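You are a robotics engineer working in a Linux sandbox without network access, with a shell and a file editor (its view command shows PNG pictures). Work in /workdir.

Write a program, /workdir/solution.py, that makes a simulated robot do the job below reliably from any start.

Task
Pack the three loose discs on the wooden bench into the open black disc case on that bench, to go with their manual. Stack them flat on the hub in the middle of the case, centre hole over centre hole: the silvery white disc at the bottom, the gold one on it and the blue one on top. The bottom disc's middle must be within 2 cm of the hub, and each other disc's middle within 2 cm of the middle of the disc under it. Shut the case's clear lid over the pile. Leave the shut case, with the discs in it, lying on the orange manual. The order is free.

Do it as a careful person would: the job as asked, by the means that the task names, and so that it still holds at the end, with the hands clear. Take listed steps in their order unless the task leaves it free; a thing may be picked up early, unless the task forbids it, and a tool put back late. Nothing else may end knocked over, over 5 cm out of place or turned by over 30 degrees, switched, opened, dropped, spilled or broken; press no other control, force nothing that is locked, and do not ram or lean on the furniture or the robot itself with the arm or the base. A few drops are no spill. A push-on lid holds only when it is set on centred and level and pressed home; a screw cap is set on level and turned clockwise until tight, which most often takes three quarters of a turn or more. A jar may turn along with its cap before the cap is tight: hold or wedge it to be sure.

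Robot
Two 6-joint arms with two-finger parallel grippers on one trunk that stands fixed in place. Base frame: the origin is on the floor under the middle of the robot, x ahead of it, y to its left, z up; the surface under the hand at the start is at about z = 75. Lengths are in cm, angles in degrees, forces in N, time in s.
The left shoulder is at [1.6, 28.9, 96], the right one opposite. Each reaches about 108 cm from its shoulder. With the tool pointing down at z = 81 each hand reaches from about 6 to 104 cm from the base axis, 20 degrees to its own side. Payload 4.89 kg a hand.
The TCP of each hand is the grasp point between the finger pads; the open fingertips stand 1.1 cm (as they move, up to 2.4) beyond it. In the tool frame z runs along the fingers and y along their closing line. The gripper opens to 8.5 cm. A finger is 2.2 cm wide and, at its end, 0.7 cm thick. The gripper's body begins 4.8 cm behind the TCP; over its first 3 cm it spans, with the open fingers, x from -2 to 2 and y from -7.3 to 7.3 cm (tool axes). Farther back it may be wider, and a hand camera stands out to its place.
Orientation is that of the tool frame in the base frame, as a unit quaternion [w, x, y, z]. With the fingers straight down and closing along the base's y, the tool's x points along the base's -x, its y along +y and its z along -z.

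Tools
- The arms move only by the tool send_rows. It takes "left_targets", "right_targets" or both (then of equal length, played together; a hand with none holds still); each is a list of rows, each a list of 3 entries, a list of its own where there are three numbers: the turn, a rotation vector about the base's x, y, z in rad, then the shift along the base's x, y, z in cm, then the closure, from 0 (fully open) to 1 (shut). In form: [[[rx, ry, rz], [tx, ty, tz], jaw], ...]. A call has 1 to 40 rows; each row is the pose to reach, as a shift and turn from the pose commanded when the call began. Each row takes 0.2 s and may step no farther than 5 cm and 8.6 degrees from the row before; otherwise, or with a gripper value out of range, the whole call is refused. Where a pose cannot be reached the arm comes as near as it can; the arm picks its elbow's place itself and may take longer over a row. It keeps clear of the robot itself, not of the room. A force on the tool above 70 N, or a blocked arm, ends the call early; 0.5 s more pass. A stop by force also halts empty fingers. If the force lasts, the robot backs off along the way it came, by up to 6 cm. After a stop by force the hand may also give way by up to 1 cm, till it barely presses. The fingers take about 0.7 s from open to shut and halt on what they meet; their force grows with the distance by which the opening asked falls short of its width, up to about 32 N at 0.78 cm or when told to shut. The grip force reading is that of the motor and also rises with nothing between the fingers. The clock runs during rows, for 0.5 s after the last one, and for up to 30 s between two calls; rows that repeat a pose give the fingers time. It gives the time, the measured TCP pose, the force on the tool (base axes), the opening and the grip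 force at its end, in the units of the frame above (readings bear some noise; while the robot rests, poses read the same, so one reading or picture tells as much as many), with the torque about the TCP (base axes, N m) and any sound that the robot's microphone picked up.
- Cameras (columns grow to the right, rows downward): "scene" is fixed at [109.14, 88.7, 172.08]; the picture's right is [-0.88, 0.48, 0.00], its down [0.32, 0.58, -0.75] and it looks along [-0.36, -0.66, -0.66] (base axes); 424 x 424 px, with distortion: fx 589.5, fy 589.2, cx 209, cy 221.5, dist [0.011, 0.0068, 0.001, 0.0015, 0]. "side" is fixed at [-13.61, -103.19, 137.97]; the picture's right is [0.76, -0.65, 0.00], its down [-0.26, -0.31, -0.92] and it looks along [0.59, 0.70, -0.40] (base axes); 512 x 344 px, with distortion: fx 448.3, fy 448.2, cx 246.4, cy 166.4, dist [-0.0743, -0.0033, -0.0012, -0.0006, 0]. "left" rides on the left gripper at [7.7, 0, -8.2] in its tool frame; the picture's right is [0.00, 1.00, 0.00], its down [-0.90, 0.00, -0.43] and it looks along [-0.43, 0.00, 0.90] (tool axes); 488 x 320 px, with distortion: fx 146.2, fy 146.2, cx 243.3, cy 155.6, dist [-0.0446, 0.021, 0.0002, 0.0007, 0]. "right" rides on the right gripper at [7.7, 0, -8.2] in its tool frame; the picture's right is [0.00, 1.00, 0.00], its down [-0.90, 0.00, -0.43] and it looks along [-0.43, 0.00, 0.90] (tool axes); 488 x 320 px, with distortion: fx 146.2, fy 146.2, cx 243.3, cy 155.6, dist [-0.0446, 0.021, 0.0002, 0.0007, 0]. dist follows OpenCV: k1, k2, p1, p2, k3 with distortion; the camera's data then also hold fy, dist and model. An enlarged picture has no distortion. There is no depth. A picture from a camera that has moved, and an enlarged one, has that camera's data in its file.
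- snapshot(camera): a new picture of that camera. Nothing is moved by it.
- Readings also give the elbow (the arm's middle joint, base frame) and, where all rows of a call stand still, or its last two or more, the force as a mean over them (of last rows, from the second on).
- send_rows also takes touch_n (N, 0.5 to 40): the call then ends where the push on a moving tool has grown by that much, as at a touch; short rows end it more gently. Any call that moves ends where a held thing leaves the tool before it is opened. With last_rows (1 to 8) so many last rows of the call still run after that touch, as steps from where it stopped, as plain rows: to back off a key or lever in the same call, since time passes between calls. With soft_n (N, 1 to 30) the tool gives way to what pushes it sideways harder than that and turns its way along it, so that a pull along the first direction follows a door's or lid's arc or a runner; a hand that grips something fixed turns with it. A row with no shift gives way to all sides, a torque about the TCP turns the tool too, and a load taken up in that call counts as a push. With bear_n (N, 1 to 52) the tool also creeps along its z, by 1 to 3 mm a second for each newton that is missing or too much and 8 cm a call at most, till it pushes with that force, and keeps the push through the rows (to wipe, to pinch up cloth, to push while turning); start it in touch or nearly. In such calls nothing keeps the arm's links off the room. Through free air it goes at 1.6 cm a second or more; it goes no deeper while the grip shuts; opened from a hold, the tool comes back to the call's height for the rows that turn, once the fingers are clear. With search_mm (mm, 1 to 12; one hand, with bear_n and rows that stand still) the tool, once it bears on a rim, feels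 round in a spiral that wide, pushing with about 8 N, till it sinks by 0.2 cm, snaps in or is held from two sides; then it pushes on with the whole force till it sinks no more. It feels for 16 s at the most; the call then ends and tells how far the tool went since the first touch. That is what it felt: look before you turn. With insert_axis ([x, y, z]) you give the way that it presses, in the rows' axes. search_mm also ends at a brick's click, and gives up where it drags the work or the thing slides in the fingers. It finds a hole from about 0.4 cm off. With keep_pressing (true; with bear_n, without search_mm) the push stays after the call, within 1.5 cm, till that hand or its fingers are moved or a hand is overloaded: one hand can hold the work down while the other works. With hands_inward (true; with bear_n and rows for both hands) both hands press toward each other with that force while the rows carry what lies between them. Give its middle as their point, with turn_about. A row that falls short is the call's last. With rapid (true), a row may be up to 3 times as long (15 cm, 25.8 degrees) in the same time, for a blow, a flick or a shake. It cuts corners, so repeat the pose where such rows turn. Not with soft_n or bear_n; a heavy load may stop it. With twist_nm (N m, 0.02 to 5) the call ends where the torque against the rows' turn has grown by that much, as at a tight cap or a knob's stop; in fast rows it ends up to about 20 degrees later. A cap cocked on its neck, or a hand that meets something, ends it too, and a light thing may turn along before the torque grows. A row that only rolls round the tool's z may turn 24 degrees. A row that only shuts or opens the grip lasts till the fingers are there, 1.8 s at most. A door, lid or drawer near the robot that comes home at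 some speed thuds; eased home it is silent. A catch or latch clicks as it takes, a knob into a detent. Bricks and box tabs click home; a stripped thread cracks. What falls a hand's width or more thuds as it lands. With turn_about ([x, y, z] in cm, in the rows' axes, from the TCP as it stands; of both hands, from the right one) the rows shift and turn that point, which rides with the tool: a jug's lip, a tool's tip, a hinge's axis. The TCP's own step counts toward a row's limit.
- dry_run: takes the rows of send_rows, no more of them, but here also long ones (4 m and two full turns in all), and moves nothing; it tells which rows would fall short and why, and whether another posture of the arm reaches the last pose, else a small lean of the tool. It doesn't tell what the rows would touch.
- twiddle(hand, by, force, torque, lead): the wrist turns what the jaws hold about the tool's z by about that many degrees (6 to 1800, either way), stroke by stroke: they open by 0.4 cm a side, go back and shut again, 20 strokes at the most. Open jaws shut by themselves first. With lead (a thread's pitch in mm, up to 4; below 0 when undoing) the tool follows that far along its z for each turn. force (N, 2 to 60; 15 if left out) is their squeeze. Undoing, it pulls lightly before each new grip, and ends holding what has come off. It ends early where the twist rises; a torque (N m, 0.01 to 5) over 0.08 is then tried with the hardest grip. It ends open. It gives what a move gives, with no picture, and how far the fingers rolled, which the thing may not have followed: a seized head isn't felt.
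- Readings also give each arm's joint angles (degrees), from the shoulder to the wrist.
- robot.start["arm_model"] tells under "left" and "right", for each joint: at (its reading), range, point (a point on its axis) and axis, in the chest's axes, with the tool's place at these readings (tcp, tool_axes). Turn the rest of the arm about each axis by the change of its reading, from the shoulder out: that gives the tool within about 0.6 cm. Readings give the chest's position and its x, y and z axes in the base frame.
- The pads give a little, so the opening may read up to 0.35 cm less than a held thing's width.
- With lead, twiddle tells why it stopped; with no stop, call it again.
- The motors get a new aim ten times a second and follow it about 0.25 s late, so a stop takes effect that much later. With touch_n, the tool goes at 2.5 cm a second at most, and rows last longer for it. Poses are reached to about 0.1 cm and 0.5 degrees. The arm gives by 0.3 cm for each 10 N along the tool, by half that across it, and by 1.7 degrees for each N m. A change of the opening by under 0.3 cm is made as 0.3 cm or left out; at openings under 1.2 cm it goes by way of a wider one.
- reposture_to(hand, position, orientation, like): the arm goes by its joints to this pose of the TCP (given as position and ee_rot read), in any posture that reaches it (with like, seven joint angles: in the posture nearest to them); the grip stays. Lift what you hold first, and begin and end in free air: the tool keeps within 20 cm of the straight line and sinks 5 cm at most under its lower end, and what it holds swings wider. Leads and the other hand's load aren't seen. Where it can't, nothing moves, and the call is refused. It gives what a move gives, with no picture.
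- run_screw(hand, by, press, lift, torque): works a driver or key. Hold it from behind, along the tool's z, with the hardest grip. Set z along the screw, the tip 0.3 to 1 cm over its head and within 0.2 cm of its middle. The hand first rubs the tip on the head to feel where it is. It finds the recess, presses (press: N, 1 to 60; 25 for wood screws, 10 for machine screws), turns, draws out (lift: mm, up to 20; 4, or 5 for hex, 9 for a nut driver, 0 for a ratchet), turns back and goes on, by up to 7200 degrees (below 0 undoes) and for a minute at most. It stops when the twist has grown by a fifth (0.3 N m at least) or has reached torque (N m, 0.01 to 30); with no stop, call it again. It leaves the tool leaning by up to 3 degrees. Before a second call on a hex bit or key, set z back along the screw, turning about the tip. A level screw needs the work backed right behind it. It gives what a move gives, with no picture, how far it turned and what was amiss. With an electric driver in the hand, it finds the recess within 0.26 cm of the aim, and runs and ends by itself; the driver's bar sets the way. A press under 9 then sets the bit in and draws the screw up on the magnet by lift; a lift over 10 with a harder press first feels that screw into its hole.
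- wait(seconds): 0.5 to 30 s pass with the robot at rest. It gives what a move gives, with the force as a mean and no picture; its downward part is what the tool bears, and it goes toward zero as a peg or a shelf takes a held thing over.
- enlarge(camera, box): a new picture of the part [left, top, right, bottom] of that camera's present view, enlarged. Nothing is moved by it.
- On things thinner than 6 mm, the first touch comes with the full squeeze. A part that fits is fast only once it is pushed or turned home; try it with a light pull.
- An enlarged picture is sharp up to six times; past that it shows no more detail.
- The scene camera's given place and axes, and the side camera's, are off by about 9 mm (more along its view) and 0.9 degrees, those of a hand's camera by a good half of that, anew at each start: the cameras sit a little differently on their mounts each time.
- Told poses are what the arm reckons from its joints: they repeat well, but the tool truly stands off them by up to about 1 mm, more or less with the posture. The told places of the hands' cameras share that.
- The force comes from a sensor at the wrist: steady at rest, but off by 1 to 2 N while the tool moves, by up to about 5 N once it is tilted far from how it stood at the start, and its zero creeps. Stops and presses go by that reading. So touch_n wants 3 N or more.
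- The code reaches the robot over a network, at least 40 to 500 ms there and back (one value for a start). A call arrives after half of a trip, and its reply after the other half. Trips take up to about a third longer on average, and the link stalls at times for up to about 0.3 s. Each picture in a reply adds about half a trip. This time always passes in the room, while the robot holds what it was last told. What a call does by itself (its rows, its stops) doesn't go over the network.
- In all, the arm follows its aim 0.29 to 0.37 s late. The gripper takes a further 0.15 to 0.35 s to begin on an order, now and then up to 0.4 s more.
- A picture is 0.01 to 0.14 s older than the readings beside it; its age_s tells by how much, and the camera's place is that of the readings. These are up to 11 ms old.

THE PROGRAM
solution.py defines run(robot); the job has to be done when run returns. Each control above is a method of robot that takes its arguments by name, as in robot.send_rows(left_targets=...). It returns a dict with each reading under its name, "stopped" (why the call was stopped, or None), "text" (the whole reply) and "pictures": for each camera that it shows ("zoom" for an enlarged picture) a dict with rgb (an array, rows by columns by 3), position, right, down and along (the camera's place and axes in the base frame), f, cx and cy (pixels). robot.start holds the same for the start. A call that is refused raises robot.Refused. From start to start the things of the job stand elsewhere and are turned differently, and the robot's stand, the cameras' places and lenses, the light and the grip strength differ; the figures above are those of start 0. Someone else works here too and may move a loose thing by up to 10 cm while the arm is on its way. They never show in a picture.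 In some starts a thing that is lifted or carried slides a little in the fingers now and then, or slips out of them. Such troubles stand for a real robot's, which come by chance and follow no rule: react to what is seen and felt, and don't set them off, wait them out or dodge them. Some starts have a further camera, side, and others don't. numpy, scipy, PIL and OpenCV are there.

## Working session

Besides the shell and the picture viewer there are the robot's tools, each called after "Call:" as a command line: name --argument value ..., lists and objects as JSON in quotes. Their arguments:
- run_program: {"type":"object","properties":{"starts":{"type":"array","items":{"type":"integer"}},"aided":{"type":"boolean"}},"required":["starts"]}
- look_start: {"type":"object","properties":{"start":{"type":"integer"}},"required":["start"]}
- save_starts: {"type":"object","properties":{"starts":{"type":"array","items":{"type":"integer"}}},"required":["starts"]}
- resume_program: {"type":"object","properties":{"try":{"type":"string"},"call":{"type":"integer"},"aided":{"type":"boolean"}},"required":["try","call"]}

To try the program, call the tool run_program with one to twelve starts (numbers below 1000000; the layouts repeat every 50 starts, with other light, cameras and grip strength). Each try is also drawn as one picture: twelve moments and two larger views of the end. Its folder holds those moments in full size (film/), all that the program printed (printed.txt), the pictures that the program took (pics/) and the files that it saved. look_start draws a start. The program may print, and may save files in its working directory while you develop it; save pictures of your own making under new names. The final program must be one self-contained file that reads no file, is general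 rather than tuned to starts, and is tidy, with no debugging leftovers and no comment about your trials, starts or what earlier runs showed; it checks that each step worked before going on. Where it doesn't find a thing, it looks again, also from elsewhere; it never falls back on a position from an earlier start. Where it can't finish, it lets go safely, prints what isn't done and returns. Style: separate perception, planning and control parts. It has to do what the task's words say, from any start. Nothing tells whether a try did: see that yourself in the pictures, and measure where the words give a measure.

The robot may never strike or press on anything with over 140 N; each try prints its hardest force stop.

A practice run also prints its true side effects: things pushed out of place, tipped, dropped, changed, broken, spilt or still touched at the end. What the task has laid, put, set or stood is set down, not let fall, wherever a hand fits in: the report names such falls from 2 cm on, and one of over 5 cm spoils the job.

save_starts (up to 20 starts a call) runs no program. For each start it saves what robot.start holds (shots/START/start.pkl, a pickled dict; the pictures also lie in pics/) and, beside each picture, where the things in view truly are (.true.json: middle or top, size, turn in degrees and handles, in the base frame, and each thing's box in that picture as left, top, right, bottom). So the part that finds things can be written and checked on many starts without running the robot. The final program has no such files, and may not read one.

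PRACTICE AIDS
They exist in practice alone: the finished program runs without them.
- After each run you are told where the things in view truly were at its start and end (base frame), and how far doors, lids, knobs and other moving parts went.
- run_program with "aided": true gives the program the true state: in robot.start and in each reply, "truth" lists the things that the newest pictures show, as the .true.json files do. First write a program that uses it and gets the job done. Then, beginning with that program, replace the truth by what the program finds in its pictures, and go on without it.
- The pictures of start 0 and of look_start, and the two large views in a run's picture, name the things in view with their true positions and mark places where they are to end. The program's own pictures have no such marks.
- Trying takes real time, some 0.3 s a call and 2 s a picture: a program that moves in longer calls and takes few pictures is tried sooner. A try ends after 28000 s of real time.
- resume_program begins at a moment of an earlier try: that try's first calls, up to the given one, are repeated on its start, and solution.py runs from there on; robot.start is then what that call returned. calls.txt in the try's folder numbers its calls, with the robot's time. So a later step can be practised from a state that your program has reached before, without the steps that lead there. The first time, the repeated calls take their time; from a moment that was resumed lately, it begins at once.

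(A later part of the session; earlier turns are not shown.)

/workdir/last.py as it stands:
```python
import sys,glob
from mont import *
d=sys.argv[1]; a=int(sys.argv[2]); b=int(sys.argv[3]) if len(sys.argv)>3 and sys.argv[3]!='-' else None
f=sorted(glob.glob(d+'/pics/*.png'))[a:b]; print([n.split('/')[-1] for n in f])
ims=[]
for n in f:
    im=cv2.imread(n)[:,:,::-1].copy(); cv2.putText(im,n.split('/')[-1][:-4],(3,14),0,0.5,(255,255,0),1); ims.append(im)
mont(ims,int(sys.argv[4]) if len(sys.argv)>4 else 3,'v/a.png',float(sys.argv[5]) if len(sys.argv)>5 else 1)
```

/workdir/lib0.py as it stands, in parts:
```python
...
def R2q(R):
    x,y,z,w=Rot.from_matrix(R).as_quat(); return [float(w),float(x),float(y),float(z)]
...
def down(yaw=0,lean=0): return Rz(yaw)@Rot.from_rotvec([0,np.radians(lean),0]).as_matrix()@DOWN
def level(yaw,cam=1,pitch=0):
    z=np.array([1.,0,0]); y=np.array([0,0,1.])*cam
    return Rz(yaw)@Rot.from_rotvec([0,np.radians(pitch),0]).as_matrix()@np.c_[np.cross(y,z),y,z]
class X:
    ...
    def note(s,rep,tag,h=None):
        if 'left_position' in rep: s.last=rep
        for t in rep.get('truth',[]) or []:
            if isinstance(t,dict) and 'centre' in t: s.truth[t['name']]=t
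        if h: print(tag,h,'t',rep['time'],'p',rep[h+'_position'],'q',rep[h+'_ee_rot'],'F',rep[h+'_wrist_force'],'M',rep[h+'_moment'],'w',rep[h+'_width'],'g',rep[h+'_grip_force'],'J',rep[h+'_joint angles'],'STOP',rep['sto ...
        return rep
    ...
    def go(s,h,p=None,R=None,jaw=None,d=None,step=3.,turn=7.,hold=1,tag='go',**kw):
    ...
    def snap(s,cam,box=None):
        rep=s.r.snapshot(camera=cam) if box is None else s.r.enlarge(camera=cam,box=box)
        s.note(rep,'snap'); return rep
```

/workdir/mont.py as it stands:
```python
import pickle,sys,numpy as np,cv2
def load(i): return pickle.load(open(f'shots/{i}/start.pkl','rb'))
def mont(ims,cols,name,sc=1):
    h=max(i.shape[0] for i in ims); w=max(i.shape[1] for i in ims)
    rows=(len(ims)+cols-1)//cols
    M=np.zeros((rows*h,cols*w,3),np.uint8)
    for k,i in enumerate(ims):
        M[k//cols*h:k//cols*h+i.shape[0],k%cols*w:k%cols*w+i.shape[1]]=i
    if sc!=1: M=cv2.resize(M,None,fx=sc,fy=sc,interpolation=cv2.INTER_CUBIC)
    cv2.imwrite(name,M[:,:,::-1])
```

```bash
cd /workdir; grep -v "case lid" runs/006_start0/printed.txt | sed -e 's/ q \[[^]]*\]//; s/ M \[[^]]*\]//; s/ J \[[^]]*\]//; s/STOP None.*//; s/: the force on the tool ch.*//' | cut -c1-150 | head -95; python3 last.py runs/006_start0 -19 - 4 0.9; tail -3 runs/006_start0/calls.txt
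```

```text
go 3.4s left t 52.2 p [62.99, -11.97, 97.91] F [-0.1, 0.6, -0.3] w 8.53 g 0.1 
   TRUTH silver disc case [63.7, -14.2, 75.4] 178.0 0 None
   TRUTH blank silver disc [59.3, 2.1, 76.8] -2.0 0 None
go 4.3s right t 55.0 p [53.75, -15.8, 76.64] F [4.0, -7.5, 0.8] w 0.12 g 25.2 
go 2.3s right t 56.5 p [53.75, -15.8, 75.94] F [3.5, -7.6, 0.6] w 0.12 g 24.9 
   TRUTH blank silver disc [59.5, -14.1, 76.1] -2.0 0 None
go 1.9s right t 58.4 p [53.75, -15.8, 75.94] F [4.0, -7.3, 1.0] w 1.68 g 0.0 
   TRUTH blank silver disc [59.5, -14.1, 75.9] -2.0 0 None
go 1.5s right t 60.1 p [50.93, -18.64, 76.0] F [4.1, -8.2, 0.8] w 1.68 g 0.1 
   TRUTH blank silver disc [59.5, -14.1, 75.9] -2.0 0 None
go 1.9s right t 62.5 p [47.91, -32.62, 75.98] F [4.2, -7.8, 0.8] w 1.68 g 0.2 
   TRUTH blank silver disc [59.5, -14.1, 75.9] -2.0 0 None
go 2.1s left t 64.8 p [59.56, -14.1, 77.65] F [-0.7, -0.4, 0.3] w 8.53 g 0.1 
go 1.6s left t 66.2 p [59.53, -14.11, 76.95] F [0.1, -0.4, 1.5] w 8.53 g 0.5 STOP stopped in row 4 (left hand)
   TRUTH blank silver disc [59.5, -14.1, 75.9] -2.0 0 None
go 2.2s left t 67.7 p [59.53, -14.12, 76.94] F [-0.3, 0.1, 3.2] w 8.53 g 0.4 
   TRUTH blank silver disc [59.5, -14.1, 75.9] -2.0 0 None
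   TRUTH silver disc case [63.7, -14.2, 75.4] 178.0 0 None
   TRUTH blank silver disc [59.5, -14.1, 75.9] -2.0 0 None
go 3.3s left t 70.4 p [61.77, -14.16, 76.92] F [-1.1, -0.6, 5.6] w 8.53 g 0.3 
   TRUTH silver disc case [63.9, -14.2, 75.4] 178.0 0 None
   TRUTH blank silver disc [61.3, -14.2, 75.8] -2.0 0 None
go 2.7s left t 73.3 p [63.77, -14.18, 76.9] F [-0.6, -0.8, 4.3] w 8.53 g 0.3 
   TRUTH silver disc case [63.9, -14.2, 75.4] 178.0 0 None
   TRUTH blank silver disc [62.9, -14.2, 75.8] -2.0 0 None
go 1.4s left t 74.9 p [64.4, -14.15, 76.6] F [-0.1, -0.7, 0.4] w 8.53 g 0.1 
go 1.2s left t 76.8 p [64.34, -14.13, 88.55] F [0.2, -0.3, 0.2] w 8.53 g 0.1 
   TRUTH silver disc case [63.9, -14.2, 75.4] 178.0 0 None
   TRUTH blank silver disc [63.4, -14.2, 75.5] -2.0 0 None
go 1.3s left t 78.4 p [64.36, -14.13, 96.58] F [-0.3, 0.2, 0.1] w 8.53 g 0.0 
   TRUTH blank gold disc [75.5, 21.0, 75.1] 2.0 0 None
go 3.1s left t 81.9 p [75.52, 20.99, 95.02] F [-0.2, 0.3, 0.4] w 8.53 g 0.1 
go 1.7s left t 84.4 p [76.42, 21.0, 76.98] F [-0.1, 0.0, 0.1] w 8.53 g 0.0 
go 1.8s left t 85.8 p [76.54, 20.97, 76.15] F [-0.2, 0.0, 1.3] w 8.53 g 0.2 STOP stopped in row 4 (left hand)
go 1.9s left t 87.3 p [76.51, 20.98, 76.13] F [-2.5, 0.1, 6.8] w 8.55 g 0.3 
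go 9.0s left t 92.4 p [62.48, 2.02, 76.09] F [1.4, 1.3, 7.7] w 8.55 g 0.2 
   TRUTH blank gold disc [63.3, 5.1, 75.1] 7.0 0 None
go 4.1s left t 95.7 p [58.06, -1.07, 76.11] F [1.7, 1.7, 7.9] w 8.55 g 0.5 
   TRUTH blank gold disc [59.3, 2.5, 75.1] 9.0 0 None
go 1.5s left t 98.0 p [57.95, -1.14, 95.81] F [-0.3, -0.4, 0.1] w 8.53 g 0.2 
   TRUTH blank gold disc [59.3, 2.5, 75.1] 9.0 0 None
go 2.3s right t 101.1 p [50.74, -2.01, 75.12] F [2.7, -8.3, 0.8] w 2.09 g 0.0 
go 1.2s right t 103.0 p [53.65, 0.81, 75.17] F [3.6, -8.9, 1.2] w 2.09 g 0.1 
go 1.7s right t 104.8 p [53.65, 0.8, 75.17] F [3.8, -8.8, 1.2] w 0.12 g 25.2 
   TRUTH blank gold disc [59.3, 2.5, 75.3] 9.0 0 None
go 2.6s right t 106.3 p [53.62, 0.78, 76.63] F [3.5, -8.1, 0.7] w 0.12 g 25.3 
   TRUTH blank gold disc [59.2, 2.5, 76.7] 9.0 0 None
go 3.2s left t 108.2 p [62.98, -11.99, 97.99] F [-0.4, 0.4, 0.4] w 8.53 g 0.1 
   TRUTH silver disc case [63.9, -14.2, 75.4] 178.0 0 None
   TRUTH blank gold disc [59.2, 2.5, 76.7] 9.0 0 None
go 4.0s right t 111.1 p [54.08, -15.92, 76.68] F [3.8, -7.8, 0.6] w 0.12 g 25.2 
go 2.9s right t 112.6 p [54.12, -15.89, 75.92] F [3.4, -8.1, 1.2] w 0.12 g 25.3 
   TRUTH blank gold disc [59.7, -14.1, 76.0] 9.0 0 None
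go 2.3s right t 114.3 p [54.12, -15.89, 75.92] F [3.4, -7.9, 1.0] w 1.68 g 0.0 
   TRUTH blank gold disc [59.7, -14.1, 75.9] 9.0 0 None
go 1.5s right t 115.9 p [51.31, -18.7, 75.93] F [3.2, -7.7, 0.5] w 1.68 g 0.0 
   TRUTH blank gold disc [59.7, -14.1, 75.9] 9.0 0 None
go 1.2s right t 118.0 p [48.29, -32.75, 75.98] F [3.4, -8.4, 1.6] w 1.68 g 0.0 
   TRUTH blank gold disc [59.7, -14.1, 75.9] 9.0 0 None
go 2.7s left t 120.3 p [59.76, -14.09, 77.63] F [0.2, 0.1, -0.1] w 8.53 g 0.1 
go 1.6s left t 121.7 p [59.74, -14.04, 76.94] F [-0.6, -0.3, 1.0] w 8.53 g 0.4 STOP stopped in row 4 (left hand)
   TRUTH blank gold disc [59.7, -14.1, 75.9] 9.0 0 None
go 2.6s left t 123.2 p [59.75, -14.05, 76.92] F [-0.8, 0.1, 4.4] w 8.53 g 0.1 
   TRUTH blank gold disc [59.7, -14.1, 75.8] 9.0 0 None
   TRUTH silver disc case [63.9, -14.2, 75.4] 178.0 0 None
   TRUTH blank gold disc [59.7, -14.1, 75.8] 9.0 0 None
go 3.3s left t 125.8 p [61.95, -14.15, 76.92] F [-0.5, -1.0, 3.2] w 8.53 g 0.1 
   TRUTH silver disc case [64.0, -14.2, 75.4] 178.0 0 None
   TRUTH blank gold disc [61.5, -14.2, 75.8] 9.0 0 None
go 3.0s left t 128.5 p [63.98, -14.17, 76.86] F [0.2, 0.3, 3.4] w 8.53 g 0.3 
   TRUTH silver disc case [64.0, -14.2, 75.4] 178.0 0 None
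   TRUTH blank gold disc [63.2, -14.2, 75.8] 9.0 1 None
go 2.9s left t 130.1 p [64.24, -14.17, 76.67] F [-0.4, -0.6, 2.1] w 8.53 g 0.1 
go 1.9s left t 131.9 p [64.24, -14.17, 88.61] F [0.3, -0.1, -0.6] w 8.53 g 0.0 
   TRUTH silver disc case [64.0, -14.2, 75.4] 178.0 0 None
   TRUTH blank gold disc [63.5, -14.2, 75.6] 9.0 0 None
go 1.3s left t 133.6 p [64.28, -14.17, 96.65] F [-0.1, -0.7, -0.2] w 8.53 g 0.0 
   TRUTH library disc [69.8, 38.0, 75.1] -93.0 0 None
go 3.4s left t 138.1 p [69.82, 38.04, 94.91] F [0.5, -0.4, 0.5] w 8.53 g 0.1 
go 1.5s left t 140.3 p [70.76, 38.0, 77.03] F [-0.1, -0.4, 0.4] w 8.53 g 0.0 
go 1.4s left t 141.8 p [70.72, 38.0, 76.19] F [-0.2, 0.1, 0.7] w 8.53 g 0.3 STOP stopped in row 5 (left hand)
go 2.2s left t 143.3 p [70.73, 38.01, 76.17] F [-2.3, -0.1, 7.3] w 8.55 g 0.2 
go 9.0s left t 150.6 p [62.41, 2.07, 76.11] F [0.8, 2.1, 8.8] w 8.55 g 0.2 
   TRUTH library disc [62.8, 7.5, 75.1] -90.0 0 None
go 5.0s left t 154.4 p [58.52, -3.49, 76.12] F [0.8, 1.5, 7.0] w 8.53 g 0.3 
   TRUTH library disc [59.4, 2.9, 75.1] -90.0 0 None
go 3.3s left t 156.8 p [58.46, -3.5, 95.92] F [-0.3, -0.3, -0.5] w 8.53 g 0.0 
   TRUTH library disc [59.4, 2.8, 75.1] -90.0 0 None
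go 3.4s right t 159.8 p [50.9, -1.72, 75.13] F [3.6, -8.5, 1.1] w 2.09 g 0.1 
go 1.7s right t 161.5 p [53.65, 1.11, 75.16] F [4.0, -8.0, 0.4] w 2.09 g 0.1 
go 2.3s right t 163.5 p [53.65, 1.11, 75.15] F [4.0, -8.0, 0.4] w 0.12 g 24.6 
   TRUTH library disc [59.4, 2.8, 75.3] -90.0 0 None
go 2.3s right t 165.0 p [53.66, 1.09, 76.66] F [3.0, -7.9, 0.7] w 0.12 g 24.5 
   TRUTH library disc [59.3, 2.8, 76.8] -90.0 0 None
go 1.7s left t 166.7 p [62.97, -12.0, 97.94] F [-0.3, -0.4, -0.1] w 8.53 g 0.0 
['049_zoom.png', '056_zoom.png', '059_zoom.png', '061_zoom.png', '063_zoom.png', '067_left.png', '083_left.png', '089_zoom.png', '097_zoom.png', '099_zoom.png', '101_zoom.png', '103_zoom.png', '107_left.png', '122_left.png', '128_zoom.png', '135_zoom.png', '137_zoom.png', '140_zoom.png', '142_zoom.png']
112 188.7 s enlarge
113 190.5 s send_rows
114 190.6 s enlarge
```

View /workdir/v/a.png

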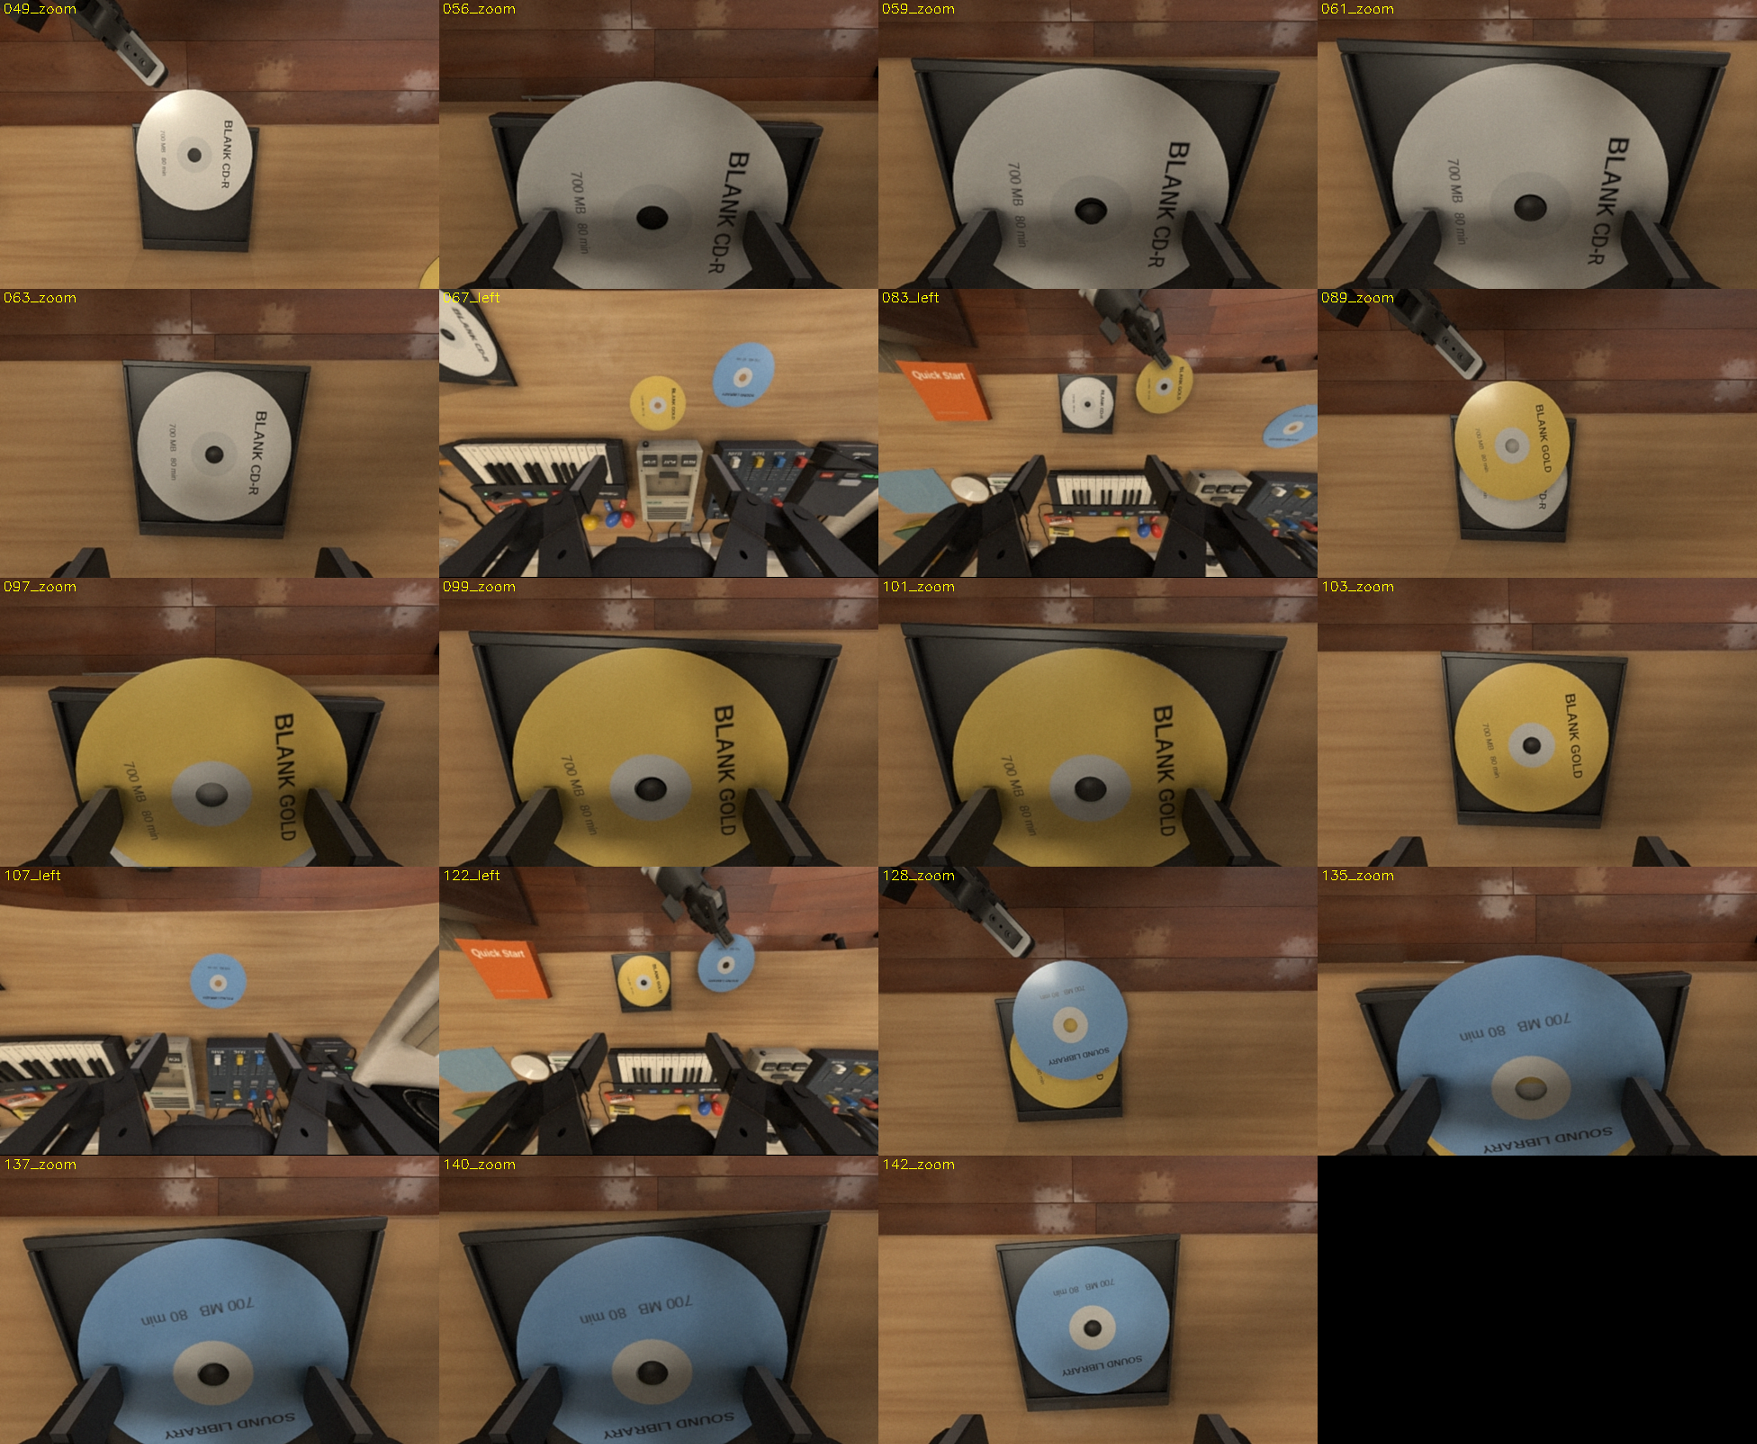

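```bash
cd /workdir; cat > short.sh <<'E'
sed -e 's/ q \[[^]]*\]//; s/ M \[[^]]*\]//; s/ J \[[^]]*\]//; s/STOP None.*//; s/: the force on the tool ch.*//' $1 | cut -c1-${2:-170}
E
chmod +x short.sh; ./short.sh runs/006_start0/printed.txt | tail -42 | head -18
cat > exp.py <<'E'
def run(robot):
    x=X(robot); E=56.4; x.jaw={'left':0.,'right':0.8}
    x.note(robot.wait(seconds=0.5),'w')
    def T(n):
        t=x.truth[n]; print('   TRUTH',n,t['centre'],t.get('yaw'),t.get('tilt'),t.get('now')); return t
    def hub():
        t=T('silver disc case'); a=np.radians(t['yaw']); T('silver disc case lid')
        return np.array(t['centre'][:2])+0.5*np.array([np.cos(a),np.sin(a)]),t['yaw']
    ax=np.array([1,1,0])/2**.5
    x.go('left',d=[0,0,8],jaw=1.); x.snap('left')
    h,yaw=hub(); piv=np.array(x.truth['silver disc case lid']['pivot']); print(piv)
    u=np.array([np.cos(np.radians(yaw)),np.sin(np.radians(yaw)),0]); v=np.cross([0,0,1],u); v*=np.sign(v[1])
    def arc(a,r=11.5,off=1.3):
        a=np.radians(a); e=u*np.cos(a)+np.array([0,0,np.sin(a)]); n=-u*np.sin(a)+np.array([0,0,np.cos(a)])
        return piv+r*e+off*n+3*v+[0,0,2.4]
    x.go('left',[*arc(112)[:2],96],down(0)); x.snap('left')
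    x.go('left',arc(112),step=1); hub()
    for a in range(100,-1,-10):
        rep=x.go('left',arc(a,off=0.3+1.1*np.sin(np.radians(a))),step=0.7,hold=0); hub(); print([l for l in rep['text'].split('\n') if 'sound' in l or 'click' in l or 'thud' in l])
    x.snap('left',[130,60,360,230])
    rep=x.go('left',d=[0,0,-1],step=0.2,touch_n=8); hub(); print(rep['text'])
    x.go('left',d=[0,0,12]); hub(); x.go('left',[*h,90],jaw=0.); x.snap('left',[160,50,330,200])
E
cat lib0.py exp.py > solution.py
```

```text
go 3.3s left t 156.8 p [58.46, -3.5, 95.92] F [-0.3, -0.3, -0.5] w 8.53 g 0.0 
   TRUTH library disc [59.4, 2.8, 75.1] -90.0 0 None
go 3.4s right t 159.8 p [50.9, -1.72, 75.13] F [3.6, -8.5, 1.1] w 2.09 g 0.1 
go 1.7s right t 161.5 p [53.65, 1.11, 75.16] F [4.0, -8.0, 0.4] w 2.09 g 0.1 
go 2.3s right t 163.5 p [53.65, 1.11, 75.15] F [4.0, -8.0, 0.4] w 0.12 g 24.6 
   TRUTH library disc [59.4, 2.8, 75.3] -90.0 0 None
go 2.3s right t 165.0 p [53.66, 1.09, 76.66] F [3.0, -7.9, 0.7] w 0.12 g 24.5 
   TRUTH library disc [59.3, 2.8, 76.8] -90.0 0 None
go 1.7s left t 166.7 p [62.97, -12.0, 97.94] F [-0.3, -0.4, -0.1] w 8.53 g 0.0 
   TRUTH silver disc case [64.0, -15.2, 75.4] -177.0 0 None
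   TRUTH silver disc case lid [71.2, -14.8, 82.5] None None 100.5
   TRUTH library disc [59.3, 2.8, 76.8] -90.0 0 None
go 3.8s right t 169.7 p [54.19, -16.9, 76.69] F [3.4, -7.7, 0.6] w 0.12 g 25.2 
go 1.6s right t 171.2 p [54.18, -16.91, 75.92] F [3.5, -8.2, 1.2] w 0.12 g 25.0 
   TRUTH library disc [59.8, -14.3, 76.0] -78.0 0 None
go 1.3s right t 172.9 p [54.18, -16.91, 75.92] F [3.6, -8.1, 1.2] w 1.68 g 0.1 
   TRUTH library disc [59.8, -14.3, 75.9] -78.0 0 None
go 1.2s right t 174.7 p [51.31, -19.71, 75.97] F [3.8, -8.2, 0.6] w 1.68 g 0.1 
```

Call:
resume_program --try "006_start0" --call 114 --aided true

```text
start 0: the program ran to its end; ended at 219 s after 22 calls; force stops 0; side effects: none; picture: runs/007_start0/film.png
truly, at the start (base frame, cm): blank silver disc middle [63.4, 2.6, 75.1], turned -3.0 degrees; silver disc case top [65.0, -20.9, 75.4], turned 109.0 degrees; blank gold disc middle [75.5, 21.0, 75.1], turned 2.0 degrees; library disc middle [69.8, 38.0, 75.1], turned -93.0 degrees; silver disc case lid middle [66.8, -28.4, 82.6], turned to 100.0 degrees (shut 0.0, open 120.0); silver disc case middle [65.1, -21.4, 75.4], turned 104.0 degrees; manual middle [60.7, -45.0, 75.8], turned -90.0 degrees; tape volume knob middle [83.5, 18.3, 77.9], turned to 135.0 degrees (shut 0.0, open 270.0); tape stop key middle [86.3, 19.3, 80.2], slid to -0.0 (shut 0.0, open 0.4); tape play key middle [86.3, 23.5, 80.2], slid to -0.0 (shut 0.0, open 0.4); tape rewind key middle [86.3, 27.7, 80.2], slid to -0.0 (shut 0.0, open 0.4); low d piano key middle [88.2, 6.1, 78.0], turned to -0.0 degrees (shut 0.0, open 4.0); low c piano key middle [88.8, 8.4, 78.0], turned to -0.0 degrees (shut 0.0, open 4.0); low e piano key middle [88.8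, 3.7, 78.0], turned to -0.0 degrees (shut 0.0, open 4.0); low f piano key middle [88.8, 1.8, 78.0], turned to -0.0 degrees (shut 0.0, open 4.0); low g piano key middle [88.2, -0.5, 78.0], turned to -0.0 degrees (shut 0.0, open 4.0)
truly, at the end (base frame, cm): silver disc case top [64.2, -15.5, 75.4], turned -172.0 degrees; blank gold disc middle [64.2, -15.5, 75.6], turned 14.0 degrees; library disc middle [63.2, -15.7, 75.8], turned -86.0 degrees; silver disc case lid middle [63.9, -15.5, 76.0], turned to 0.5 degrees (shut 0.0, open 120.0); silver disc case middle [64.7, -15.5, 75.4], turned -177.0 degrees; manual middle [60.7, -45.0, 75.8], turned -90.0 degrees; high g piano key middle [88.2, -15.7, 78.0], turned to -0.0 degrees (shut 0.0, open 4.0); high a piano key middle [88.2, -17.9, 78.0], turned to -0.0 degrees (shut 0.0, open 4.0); high f piano key middle [88.8, -13.4, 78.0], turned to -0.0 degrees (shut 0.0, open 4.0); high d piano key middle [88.2, -9.2, 78.0], turned to -0.0 degrees (shut 0.0, open 4.0); high e piano key middle [88.8, -11.5, 78.0], turned to -0.0 degrees (shut 0.0, open 4.0); high b piano key middle [88.8, -20.2, 78.0], turned to -0.0 degrees (shut 0.0, open 4.0); top c piano key middle [89.2, -22.3, 78.0], turned to -0.0 degrees (shut 0.0, open 4.0); high c piano key middle [88.8, -6.9, 78.0], turned to -0.0 degrees (shut 0.0, open 4.0); low b piano key middle [88.8, -5.0, 78.0], turned to -0.0 degrees (shut 0.0, open 4.0); high f sharp piano key middle [91.6, -14.6, 78.6], turned to -0.0 degrees (shut 0.0, open 4.0)
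truly, parts that move: silver disc case lid turns from 0 (shut) to 120 (open) degrees: 100 at the start, 0.5 to 100.9 on the way, 0.5 at the end; tape volume knob turns from 0 (shut) to 270 (open) degrees: 135 at the start, 135 to 135 on the way, 135 at the end; tape stop key slides from 0 (shut) to 4 (open) mm: -0 at the start, -0 to -0 on the way, -0 at the end; tape play key slides from 0 (shut) to 4 (open) mm: -0 at the start, -0 to -0 on the way, -0 at the end; tape rewind key slides from 0 (shut) to 4 (open) mm: -0 at the start, -0 to -0 on the way, -0 at the end; low d piano key turns from 0 (shut) to 4 (open) degrees: -0 at the start, -0 to -0 on the way, -0 at the end; low c piano key turns from 0 (shut) to 4 (open) degrees: -0 at the start, -0 to -0 on the way, -0 at the end; low e piano key turns from 0 (shut) to 4 (open) degrees: -0 at the start, -0 to -0 on the way, -0 at the end
o 3.3s left t 212.4 p [59.28, -12.67, 80.79] q [0.0, 0.0, 1.0, 0.002] F [0.0, -0.7, 0.4] M [0.11, 0.0, 0.01] w 0.0 g 24.5 J [35.7, 47.5, 0.0, 72.6, 120.0, 90.1, 35.7] STOP None []
   TRUTH silver disc case [64.7, -15.5, 75.4] -177.0 0 None
   TRUTH silver disc case lid [64.0, -15.5, 77.2] None None 11.2
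[]
go 2.9s left t 213.9 p [59.13, -12.69, 78.58] q [-0.001, 0.0, 1.0, 0.002] F [0.1, -0.1, 0.4] M [0.0, 0.02, 0.01] w 0.0 g 24.6 J [35.8, 49.0, 0.0, 73.5, 122.3, 90.1, 35.8] STOP None []
   TRUTH silver disc case [64.7, -15.5, 75.4] -177.0 0 None
   TRUTH silver disc case lid [63.9, -15.5, 76.0] None None 0.5
['heard: click']
go 3.2s left t 215.6 p [59.13, -12.71, 78.44] q [-0.001, 0.0, 1.0, 0.002] F [0.6, -0.7, 1.3] M [0.07, 0.05, 0.02] w 0.0 g 21.9 J [35.8, 49.1, 0.0, 73.5, 122.5, 90.1, 35.8] STOP stopped in row 5 (left hand): the force on the tool changed by as much as was asked; the commanded pose now lies on the row's line, as far along as the tool got []
   TRUTH silver disc case [64.7, -15.5, 75.4] -177.0 0 None
   TRUTH silver disc case lid [63.9, -15.5, 76.0] None None 0.5
time: 215.6
left_position: [59.13, -12.71, 78.44]
left_ee_rot: [-0.001, 0.0, 1.0, 0.002]
left_wrist_force: [0.6, -0.7, 1.3]
left_moment: [0.07, 0.05, 0.02]
left_width: 0.0
left_grip_force: 21.9
left_joint angles: [35.8, 49.1, 0.0, 73.5, 122.5, 90.1, 35.8]
left_elbow: [31.71, 22.69, 123.81]
right_position: [48.29, -33.72, 75.85]
right_ee_rot: [0.272, 0.272, 0.651, 0.654]
right_wrist_force: [3.4, -8.4, 0.9]
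right_moment: [-0.13, 0.18, 1.26]
right_width: 1.68
right_grip_force: 0.0
right_joint angles: [-49.5, 48.8, 0.0, 143.7, 99.3, 4.3, -93.0]
right_elbow: [27.3, -65.9, 124.0]
left joints allow a turn about the tool's z of: [210.0, -140.0]
chest position: [-0.01, -0.03, 95.99]
chest axes: [[1.0, 0.0, 0.0], [0.0, 1.0, 0.0], [0.0, 0.0, 1.0]]
stopped in row 5 (left hand): the force on the tool changed by as much as was asked; the commanded pose now lies on the row's line, as far along as the tool got
go 2.8s left t 217.2 p [59.12, -12.69, 90.39] q [0.001, 0.0, 1.0, 0.001] F [0.1, -0.6, -0.7] M [0.08, 0.01, 0.0] w 0.0 g 24.1 J [35.8, 41.4, 0.0, 68.3, 109.8, 90.1, 35.8] STOP None []
   TRUTH silver disc case [64.7, -15.5, 75.4] -177.0 0 None
   TRUTH silver disc case lid [63.9, -15.5, 76.0] None None 0.5
go 1.9s left t 218.5 p [64.11, -15.54, 90.04] q [0.003, 0.0, 1.0, 0.001] F [-0.3, -0.5, 0.1] M [0.06, -0.03, 0.02] w 8.53 g 0.0 J [35.4, 49.9, 0.0, 53.6, 103.7, 90.3, 35.4] STOP None []
```

```bash
cd /workdir; ./short.sh runs/007_start0/printed.txt | grep -v '^\[\]' | head -44; python3 last.py runs/007_start0 -4 - 2 1.5
```

```text
go 2.2s left t 193.5 p [63.82, -15.28, 96.8] F [-0.4, 0.0, -0.2] w 0.0 g 24.1 
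   TRUTH silver disc case [64.7, -15.5, 75.4] -177.0 0 None
   TRUTH silver disc case lid [72.0, -15.1, 82.5] None None 100.9
[ 70.7 -15.1  75.9]
go 3.6s left t 195.5 p [76.12, -11.79, 95.99] F [-0.1, -0.5, 0.2] w 0.0 g 24.4 
go 2.9s left t 198.1 p [76.01, -11.83, 88.51] F [0.1, -0.6, 0.5] w 0.0 g 24.2 
   TRUTH silver disc case [64.7, -15.5, 75.4] -177.0 0 None
   TRUTH silver disc case lid [72.0, -15.1, 82.5] None None 100.9
go 2.6s left t 199.6 p [73.86, -11.91, 89.32] F [0.3, -0.6, 0.0] w 0.0 g 23.7 
   TRUTH silver disc case [64.7, -15.5, 75.4] -177.0 0 None
   TRUTH silver disc case lid [71.8, -15.1, 82.6] None None 99.2
go 3.4s left t 200.9 p [72.0, -12.08, 89.83] F [0.2, -0.6, 0.5] w 0.0 g 24.0 
   TRUTH silver disc case [64.7, -15.5, 75.4] -177.0 0 None
   TRUTH silver disc case lid [70.8, -15.1, 82.7] None None 91.1
go 2.8s left t 202.3 p [69.89, -12.1, 89.93] F [-0.3, -0.4, 0.2] w 0.0 g 24.0 
   TRUTH silver disc case [64.7, -15.5, 75.4] -177.0 0 None
   TRUTH silver disc case lid [69.6, -15.2, 82.6] None None 81.0
go 1.7s left t 203.6 p [67.95, -12.24, 89.47] F [0.6, -0.6, 0.2] w 0.0 g 24.1 
   TRUTH silver disc case [64.7, -15.5, 75.4] -177.0 0 None
   TRUTH silver disc case lid [68.5, -15.3, 82.3] None None 71.2
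go 1.8s left t 205.1 p [65.83, -12.35, 88.93] F [0.1, 0.5, 0.0] w 0.0 g 23.4 
   TRUTH silver disc case [64.7, -15.5, 75.4] -177.0 0 None
   TRUTH silver disc case lid [67.4, -15.3, 81.8] None None 60.7
go 1.5s left t 206.4 p [64.0, -12.48, 87.86] F [0.6, -0.3, 0.4] w 0.0 g 24.5 
   TRUTH silver disc case [64.7, -15.5, 75.4] -177.0 0 None
   TRUTH silver disc case lid [66.4, -15.4, 81.2] None None 51.1
go 2.9s left t 207.9 p [62.45, -12.51, 86.46] F [0.1, -0.9, 0.4] w 0.0 g 23.9 
   TRUTH silver disc case [64.7, -15.5, 75.4] -177.0 0 None
   TRUTH silver disc case lid [65.6, -15.4, 80.4] None None 41.2
go 3.9s left t 209.4 p [61.03, -12.6, 84.72] F [0.2, -0.3, -0.2] w 0.0 g 23.9 
   TRUTH silver disc case [64.7, -15.5, 75.4] -177.0 0 None
   TRUTH silver disc case lid [64.9, -15.5, 79.4] None None 30.9
go 3.8s left t 210.9 p [59.94, -12.69, 82.91] F [0.2, -0.4, -0.1] w 0.0 g 24.4 
   TRUTH silver disc case [64.7, -15.5, 75.4] -177.0 0 None
   TRUTH silver disc case lid [64.4, -15.5, 78.4] None None 21.2
go 3.3s left t 212.4 p [59.28, -12.67, 80.79] F [0.0, -0.7, 0.4] w 0.0 g 24.5 
   TRUTH silver disc case [64.7, -15.5, 75.4] -177.0 0 None
   TRUTH silver disc case lid [64.0, -15.5, 77.2] None None 11.2
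go 2.9s left t 213.9 p [59.13, -12.69, 78.58] F [0.1, -0.1, 0.4] w 0.0 g 24.6 
   TRUTH silver disc case [64.7, -15.5, 75.4] -177.0 0 None
   TRUTH silver disc case lid [63.9, -15.5, 76.0] None None 0.5
['heard: click']
go 3.2s left t 215.6 p [59.13, -12.71, 78.44] F [0.6, -0.7, 1.3] w 0.0 g 21.9 STOP stopped in row 5 (left hand)
   TRUTH silver disc case [64.7, -15.5, 75.4] -177.0 0 None
['146_left.png', '148_left.png', '163_zoom.png', '167_zoom.png']
```

View /workdir/v/a.png

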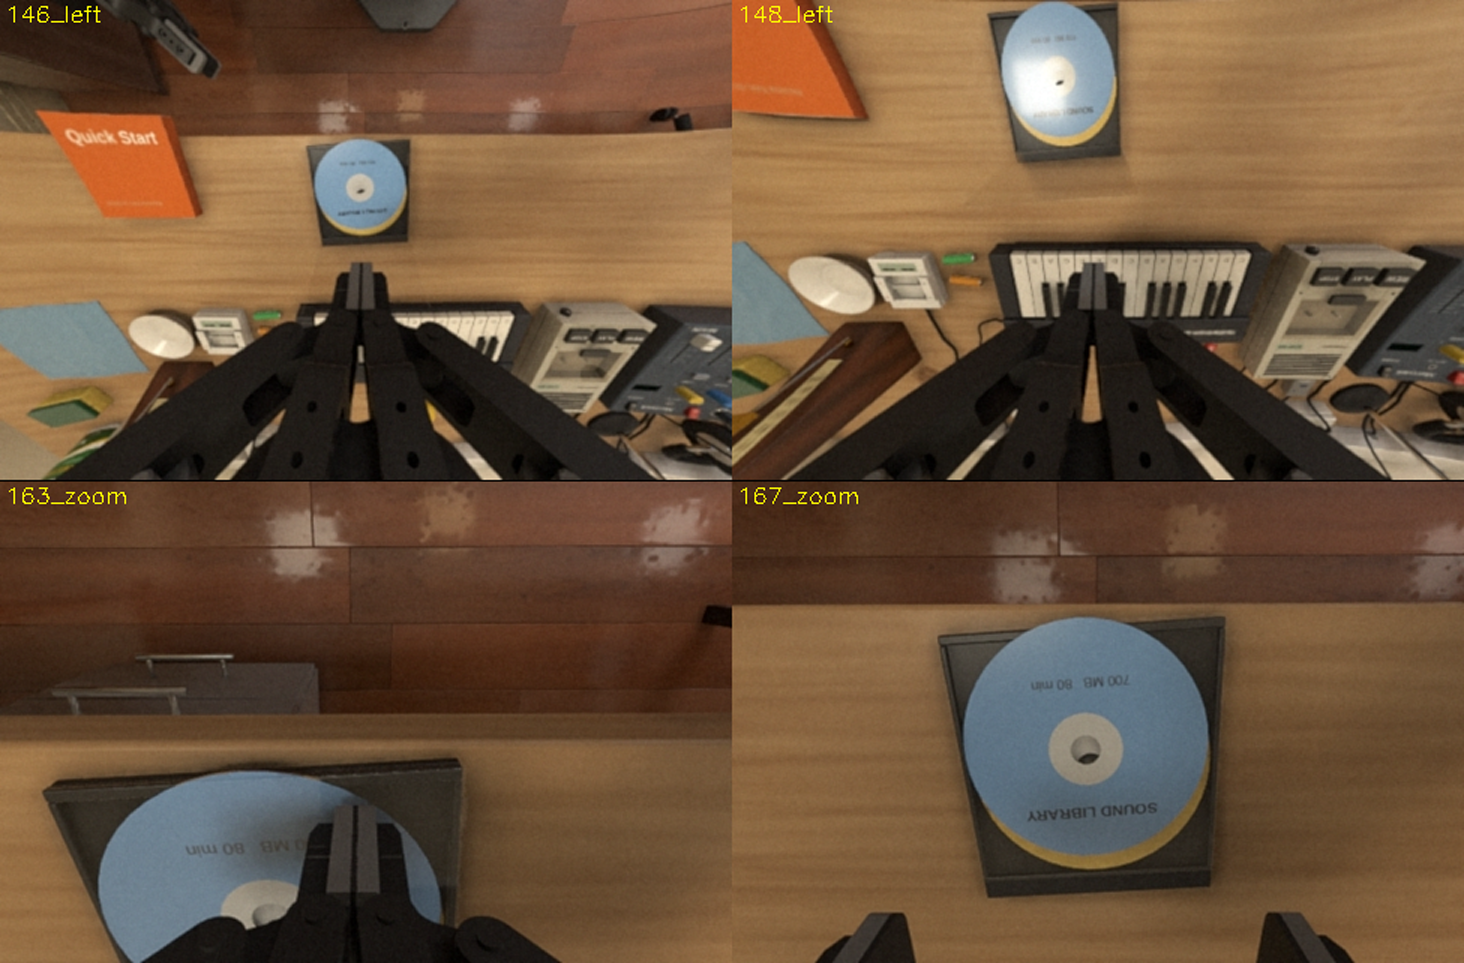

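```bash
cd /workdir; ls runs/007_start0/pics runs/007_start0/film; tail -26 runs/007_start0/calls.txt | head -8;  python3 last.py runs/007_start0 -7 -3 2 1.2
```

```text
runs/007_start0/film:
00_48s.png
01_60s.png
02_73s.png
03_84s.png
04_98s.png
05_111s.png
06_126s.png
07_142s.png
08_160s.png
09_179s.png
10_200s.png
11_219s.png

runs/007_start0/pics:
143_zoom.json
143_zoom.png
146_left.json
146_left.png
148_left.json
148_left.png
163_zoom.json
163_zoom.png
167_zoom.json
167_zoom.png
111 188.9 s send_rows
112 189.0 s enlarge
113 190.7 s send_rows
114 190.8 s enlarge
115 192.0 s wait
116 193.5 s send_rows
117 193.6 s snapshot
118 195.5 s send_rows
['143_zoom.png', '146_left.png']
```

View /workdir/v/a.png

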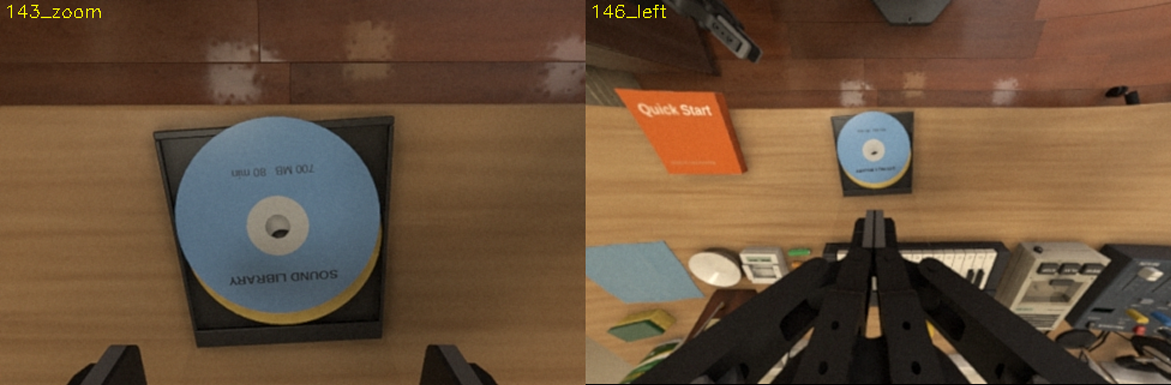

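```bash
cd /workdir; tail -1 runs/007_start0/calls.txt; cat > exp.py <<'E'
def run(robot):
    x=X(robot); E=56.4; x.jaw={'left':0.,'right':0.8}
    x.note(robot.wait(seconds=0.5),'w')
    def T(n):
        t=x.truth[n]; print('   TRUTH',n,t['centre'],t.get('yaw'),t.get('tilt'),t.get('now')); return t
    def hub():
        t=T('silver disc case'); a=np.radians(t['yaw']); T('silver disc case lid')
        return np.array(t['centre'][:2])+0.5*np.array([np.cos(a),np.sin(a)]),t['yaw']
    ax=np.array([1,1,0])/2**.5
    x.snap('left'); h,yaw=hub()
    x.go('left',[h[0]+1,h[1],78.],down(0))
    x.go('left',d=[0,0,-2],step=0.4,touch_n=4,hold=0)
    x.go('left',d=[0,0,0],hold=3,bear_n=6)
    x.go('left',d=[(E+6.6-3.6-h[0])*1.1,0,0],R=down(-3),step=0.6,bear_n=6,hold=2); hub()
    x.go('left',d=[0,0,18]); x.snap('left',[140,0,350,210]); h,yaw=hub()
    tip=np.array([h[0]-6.6+2,h[1]-6.45+2,75.6]); tcp=tip-2.4*ax
    x.go('right',tcp-4*ax,level(45,1),jaw=0.65)
    x.go('right',tcp,level(45,1),step=1)
    x.go('right',jaw=1.,hold=3); hub()
    x.go('right',d=[0,0,2.3],step=0.5); hub(); x.note(robot.wait(seconds=0.5),'w','right')
    x.snap('left'); x.snap('right',[170,120,320,260]); m=T('manual')['centre']
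    x.go('right',d=[m[0]-6.4-3.3+6.6-h[0],m[1]-h[1],0],step=2); x.snap('left'); h,yaw=hub()
    x.go('right',d=[0,0,-1.2],step=0.2,touch_n=3); hub()
    x.go('right',jaw=0.7,hold=2); hub()
    x.go('right',d=-4*ax,step=1); hub(); T('manual')
    x.go('left',[55,25,100])
    x.go('right',d=[0,0,22])
    rep=robot.reposture_to(hand='right',position=[55,-45,100],orientation=R2q(down(0)),like=[0,10,0,95,105,90,0]); x.note(rep,'repost','right')
    x.go('right',[60,-45,92],jaw=0.); x.snap('right',[140,0,350,210]); h,yaw=hub()
    x.go('right',[h[0]+1,h[1],79.6],down(0))
    x.go('right',d=[0,0,-2],step=0.4,touch_n=4,hold=0)
    x.go('right',d=[0,0,0],hold=3,bear_n=4)
    x.go('right',d=[(m[0]-0.5-h[0])*1.1,m[1]-h[1],0],step=0.4,bear_n=4,hold=2); hub(); T('manual')
    x.go('right',d=[0,0,15]); x.snap('right',[140,0,350,210]); h,yaw=hub(); T('library disc')
E
cat lib0.py exp.py > solution.py
```

```text
136 218.6 s enlarge
```

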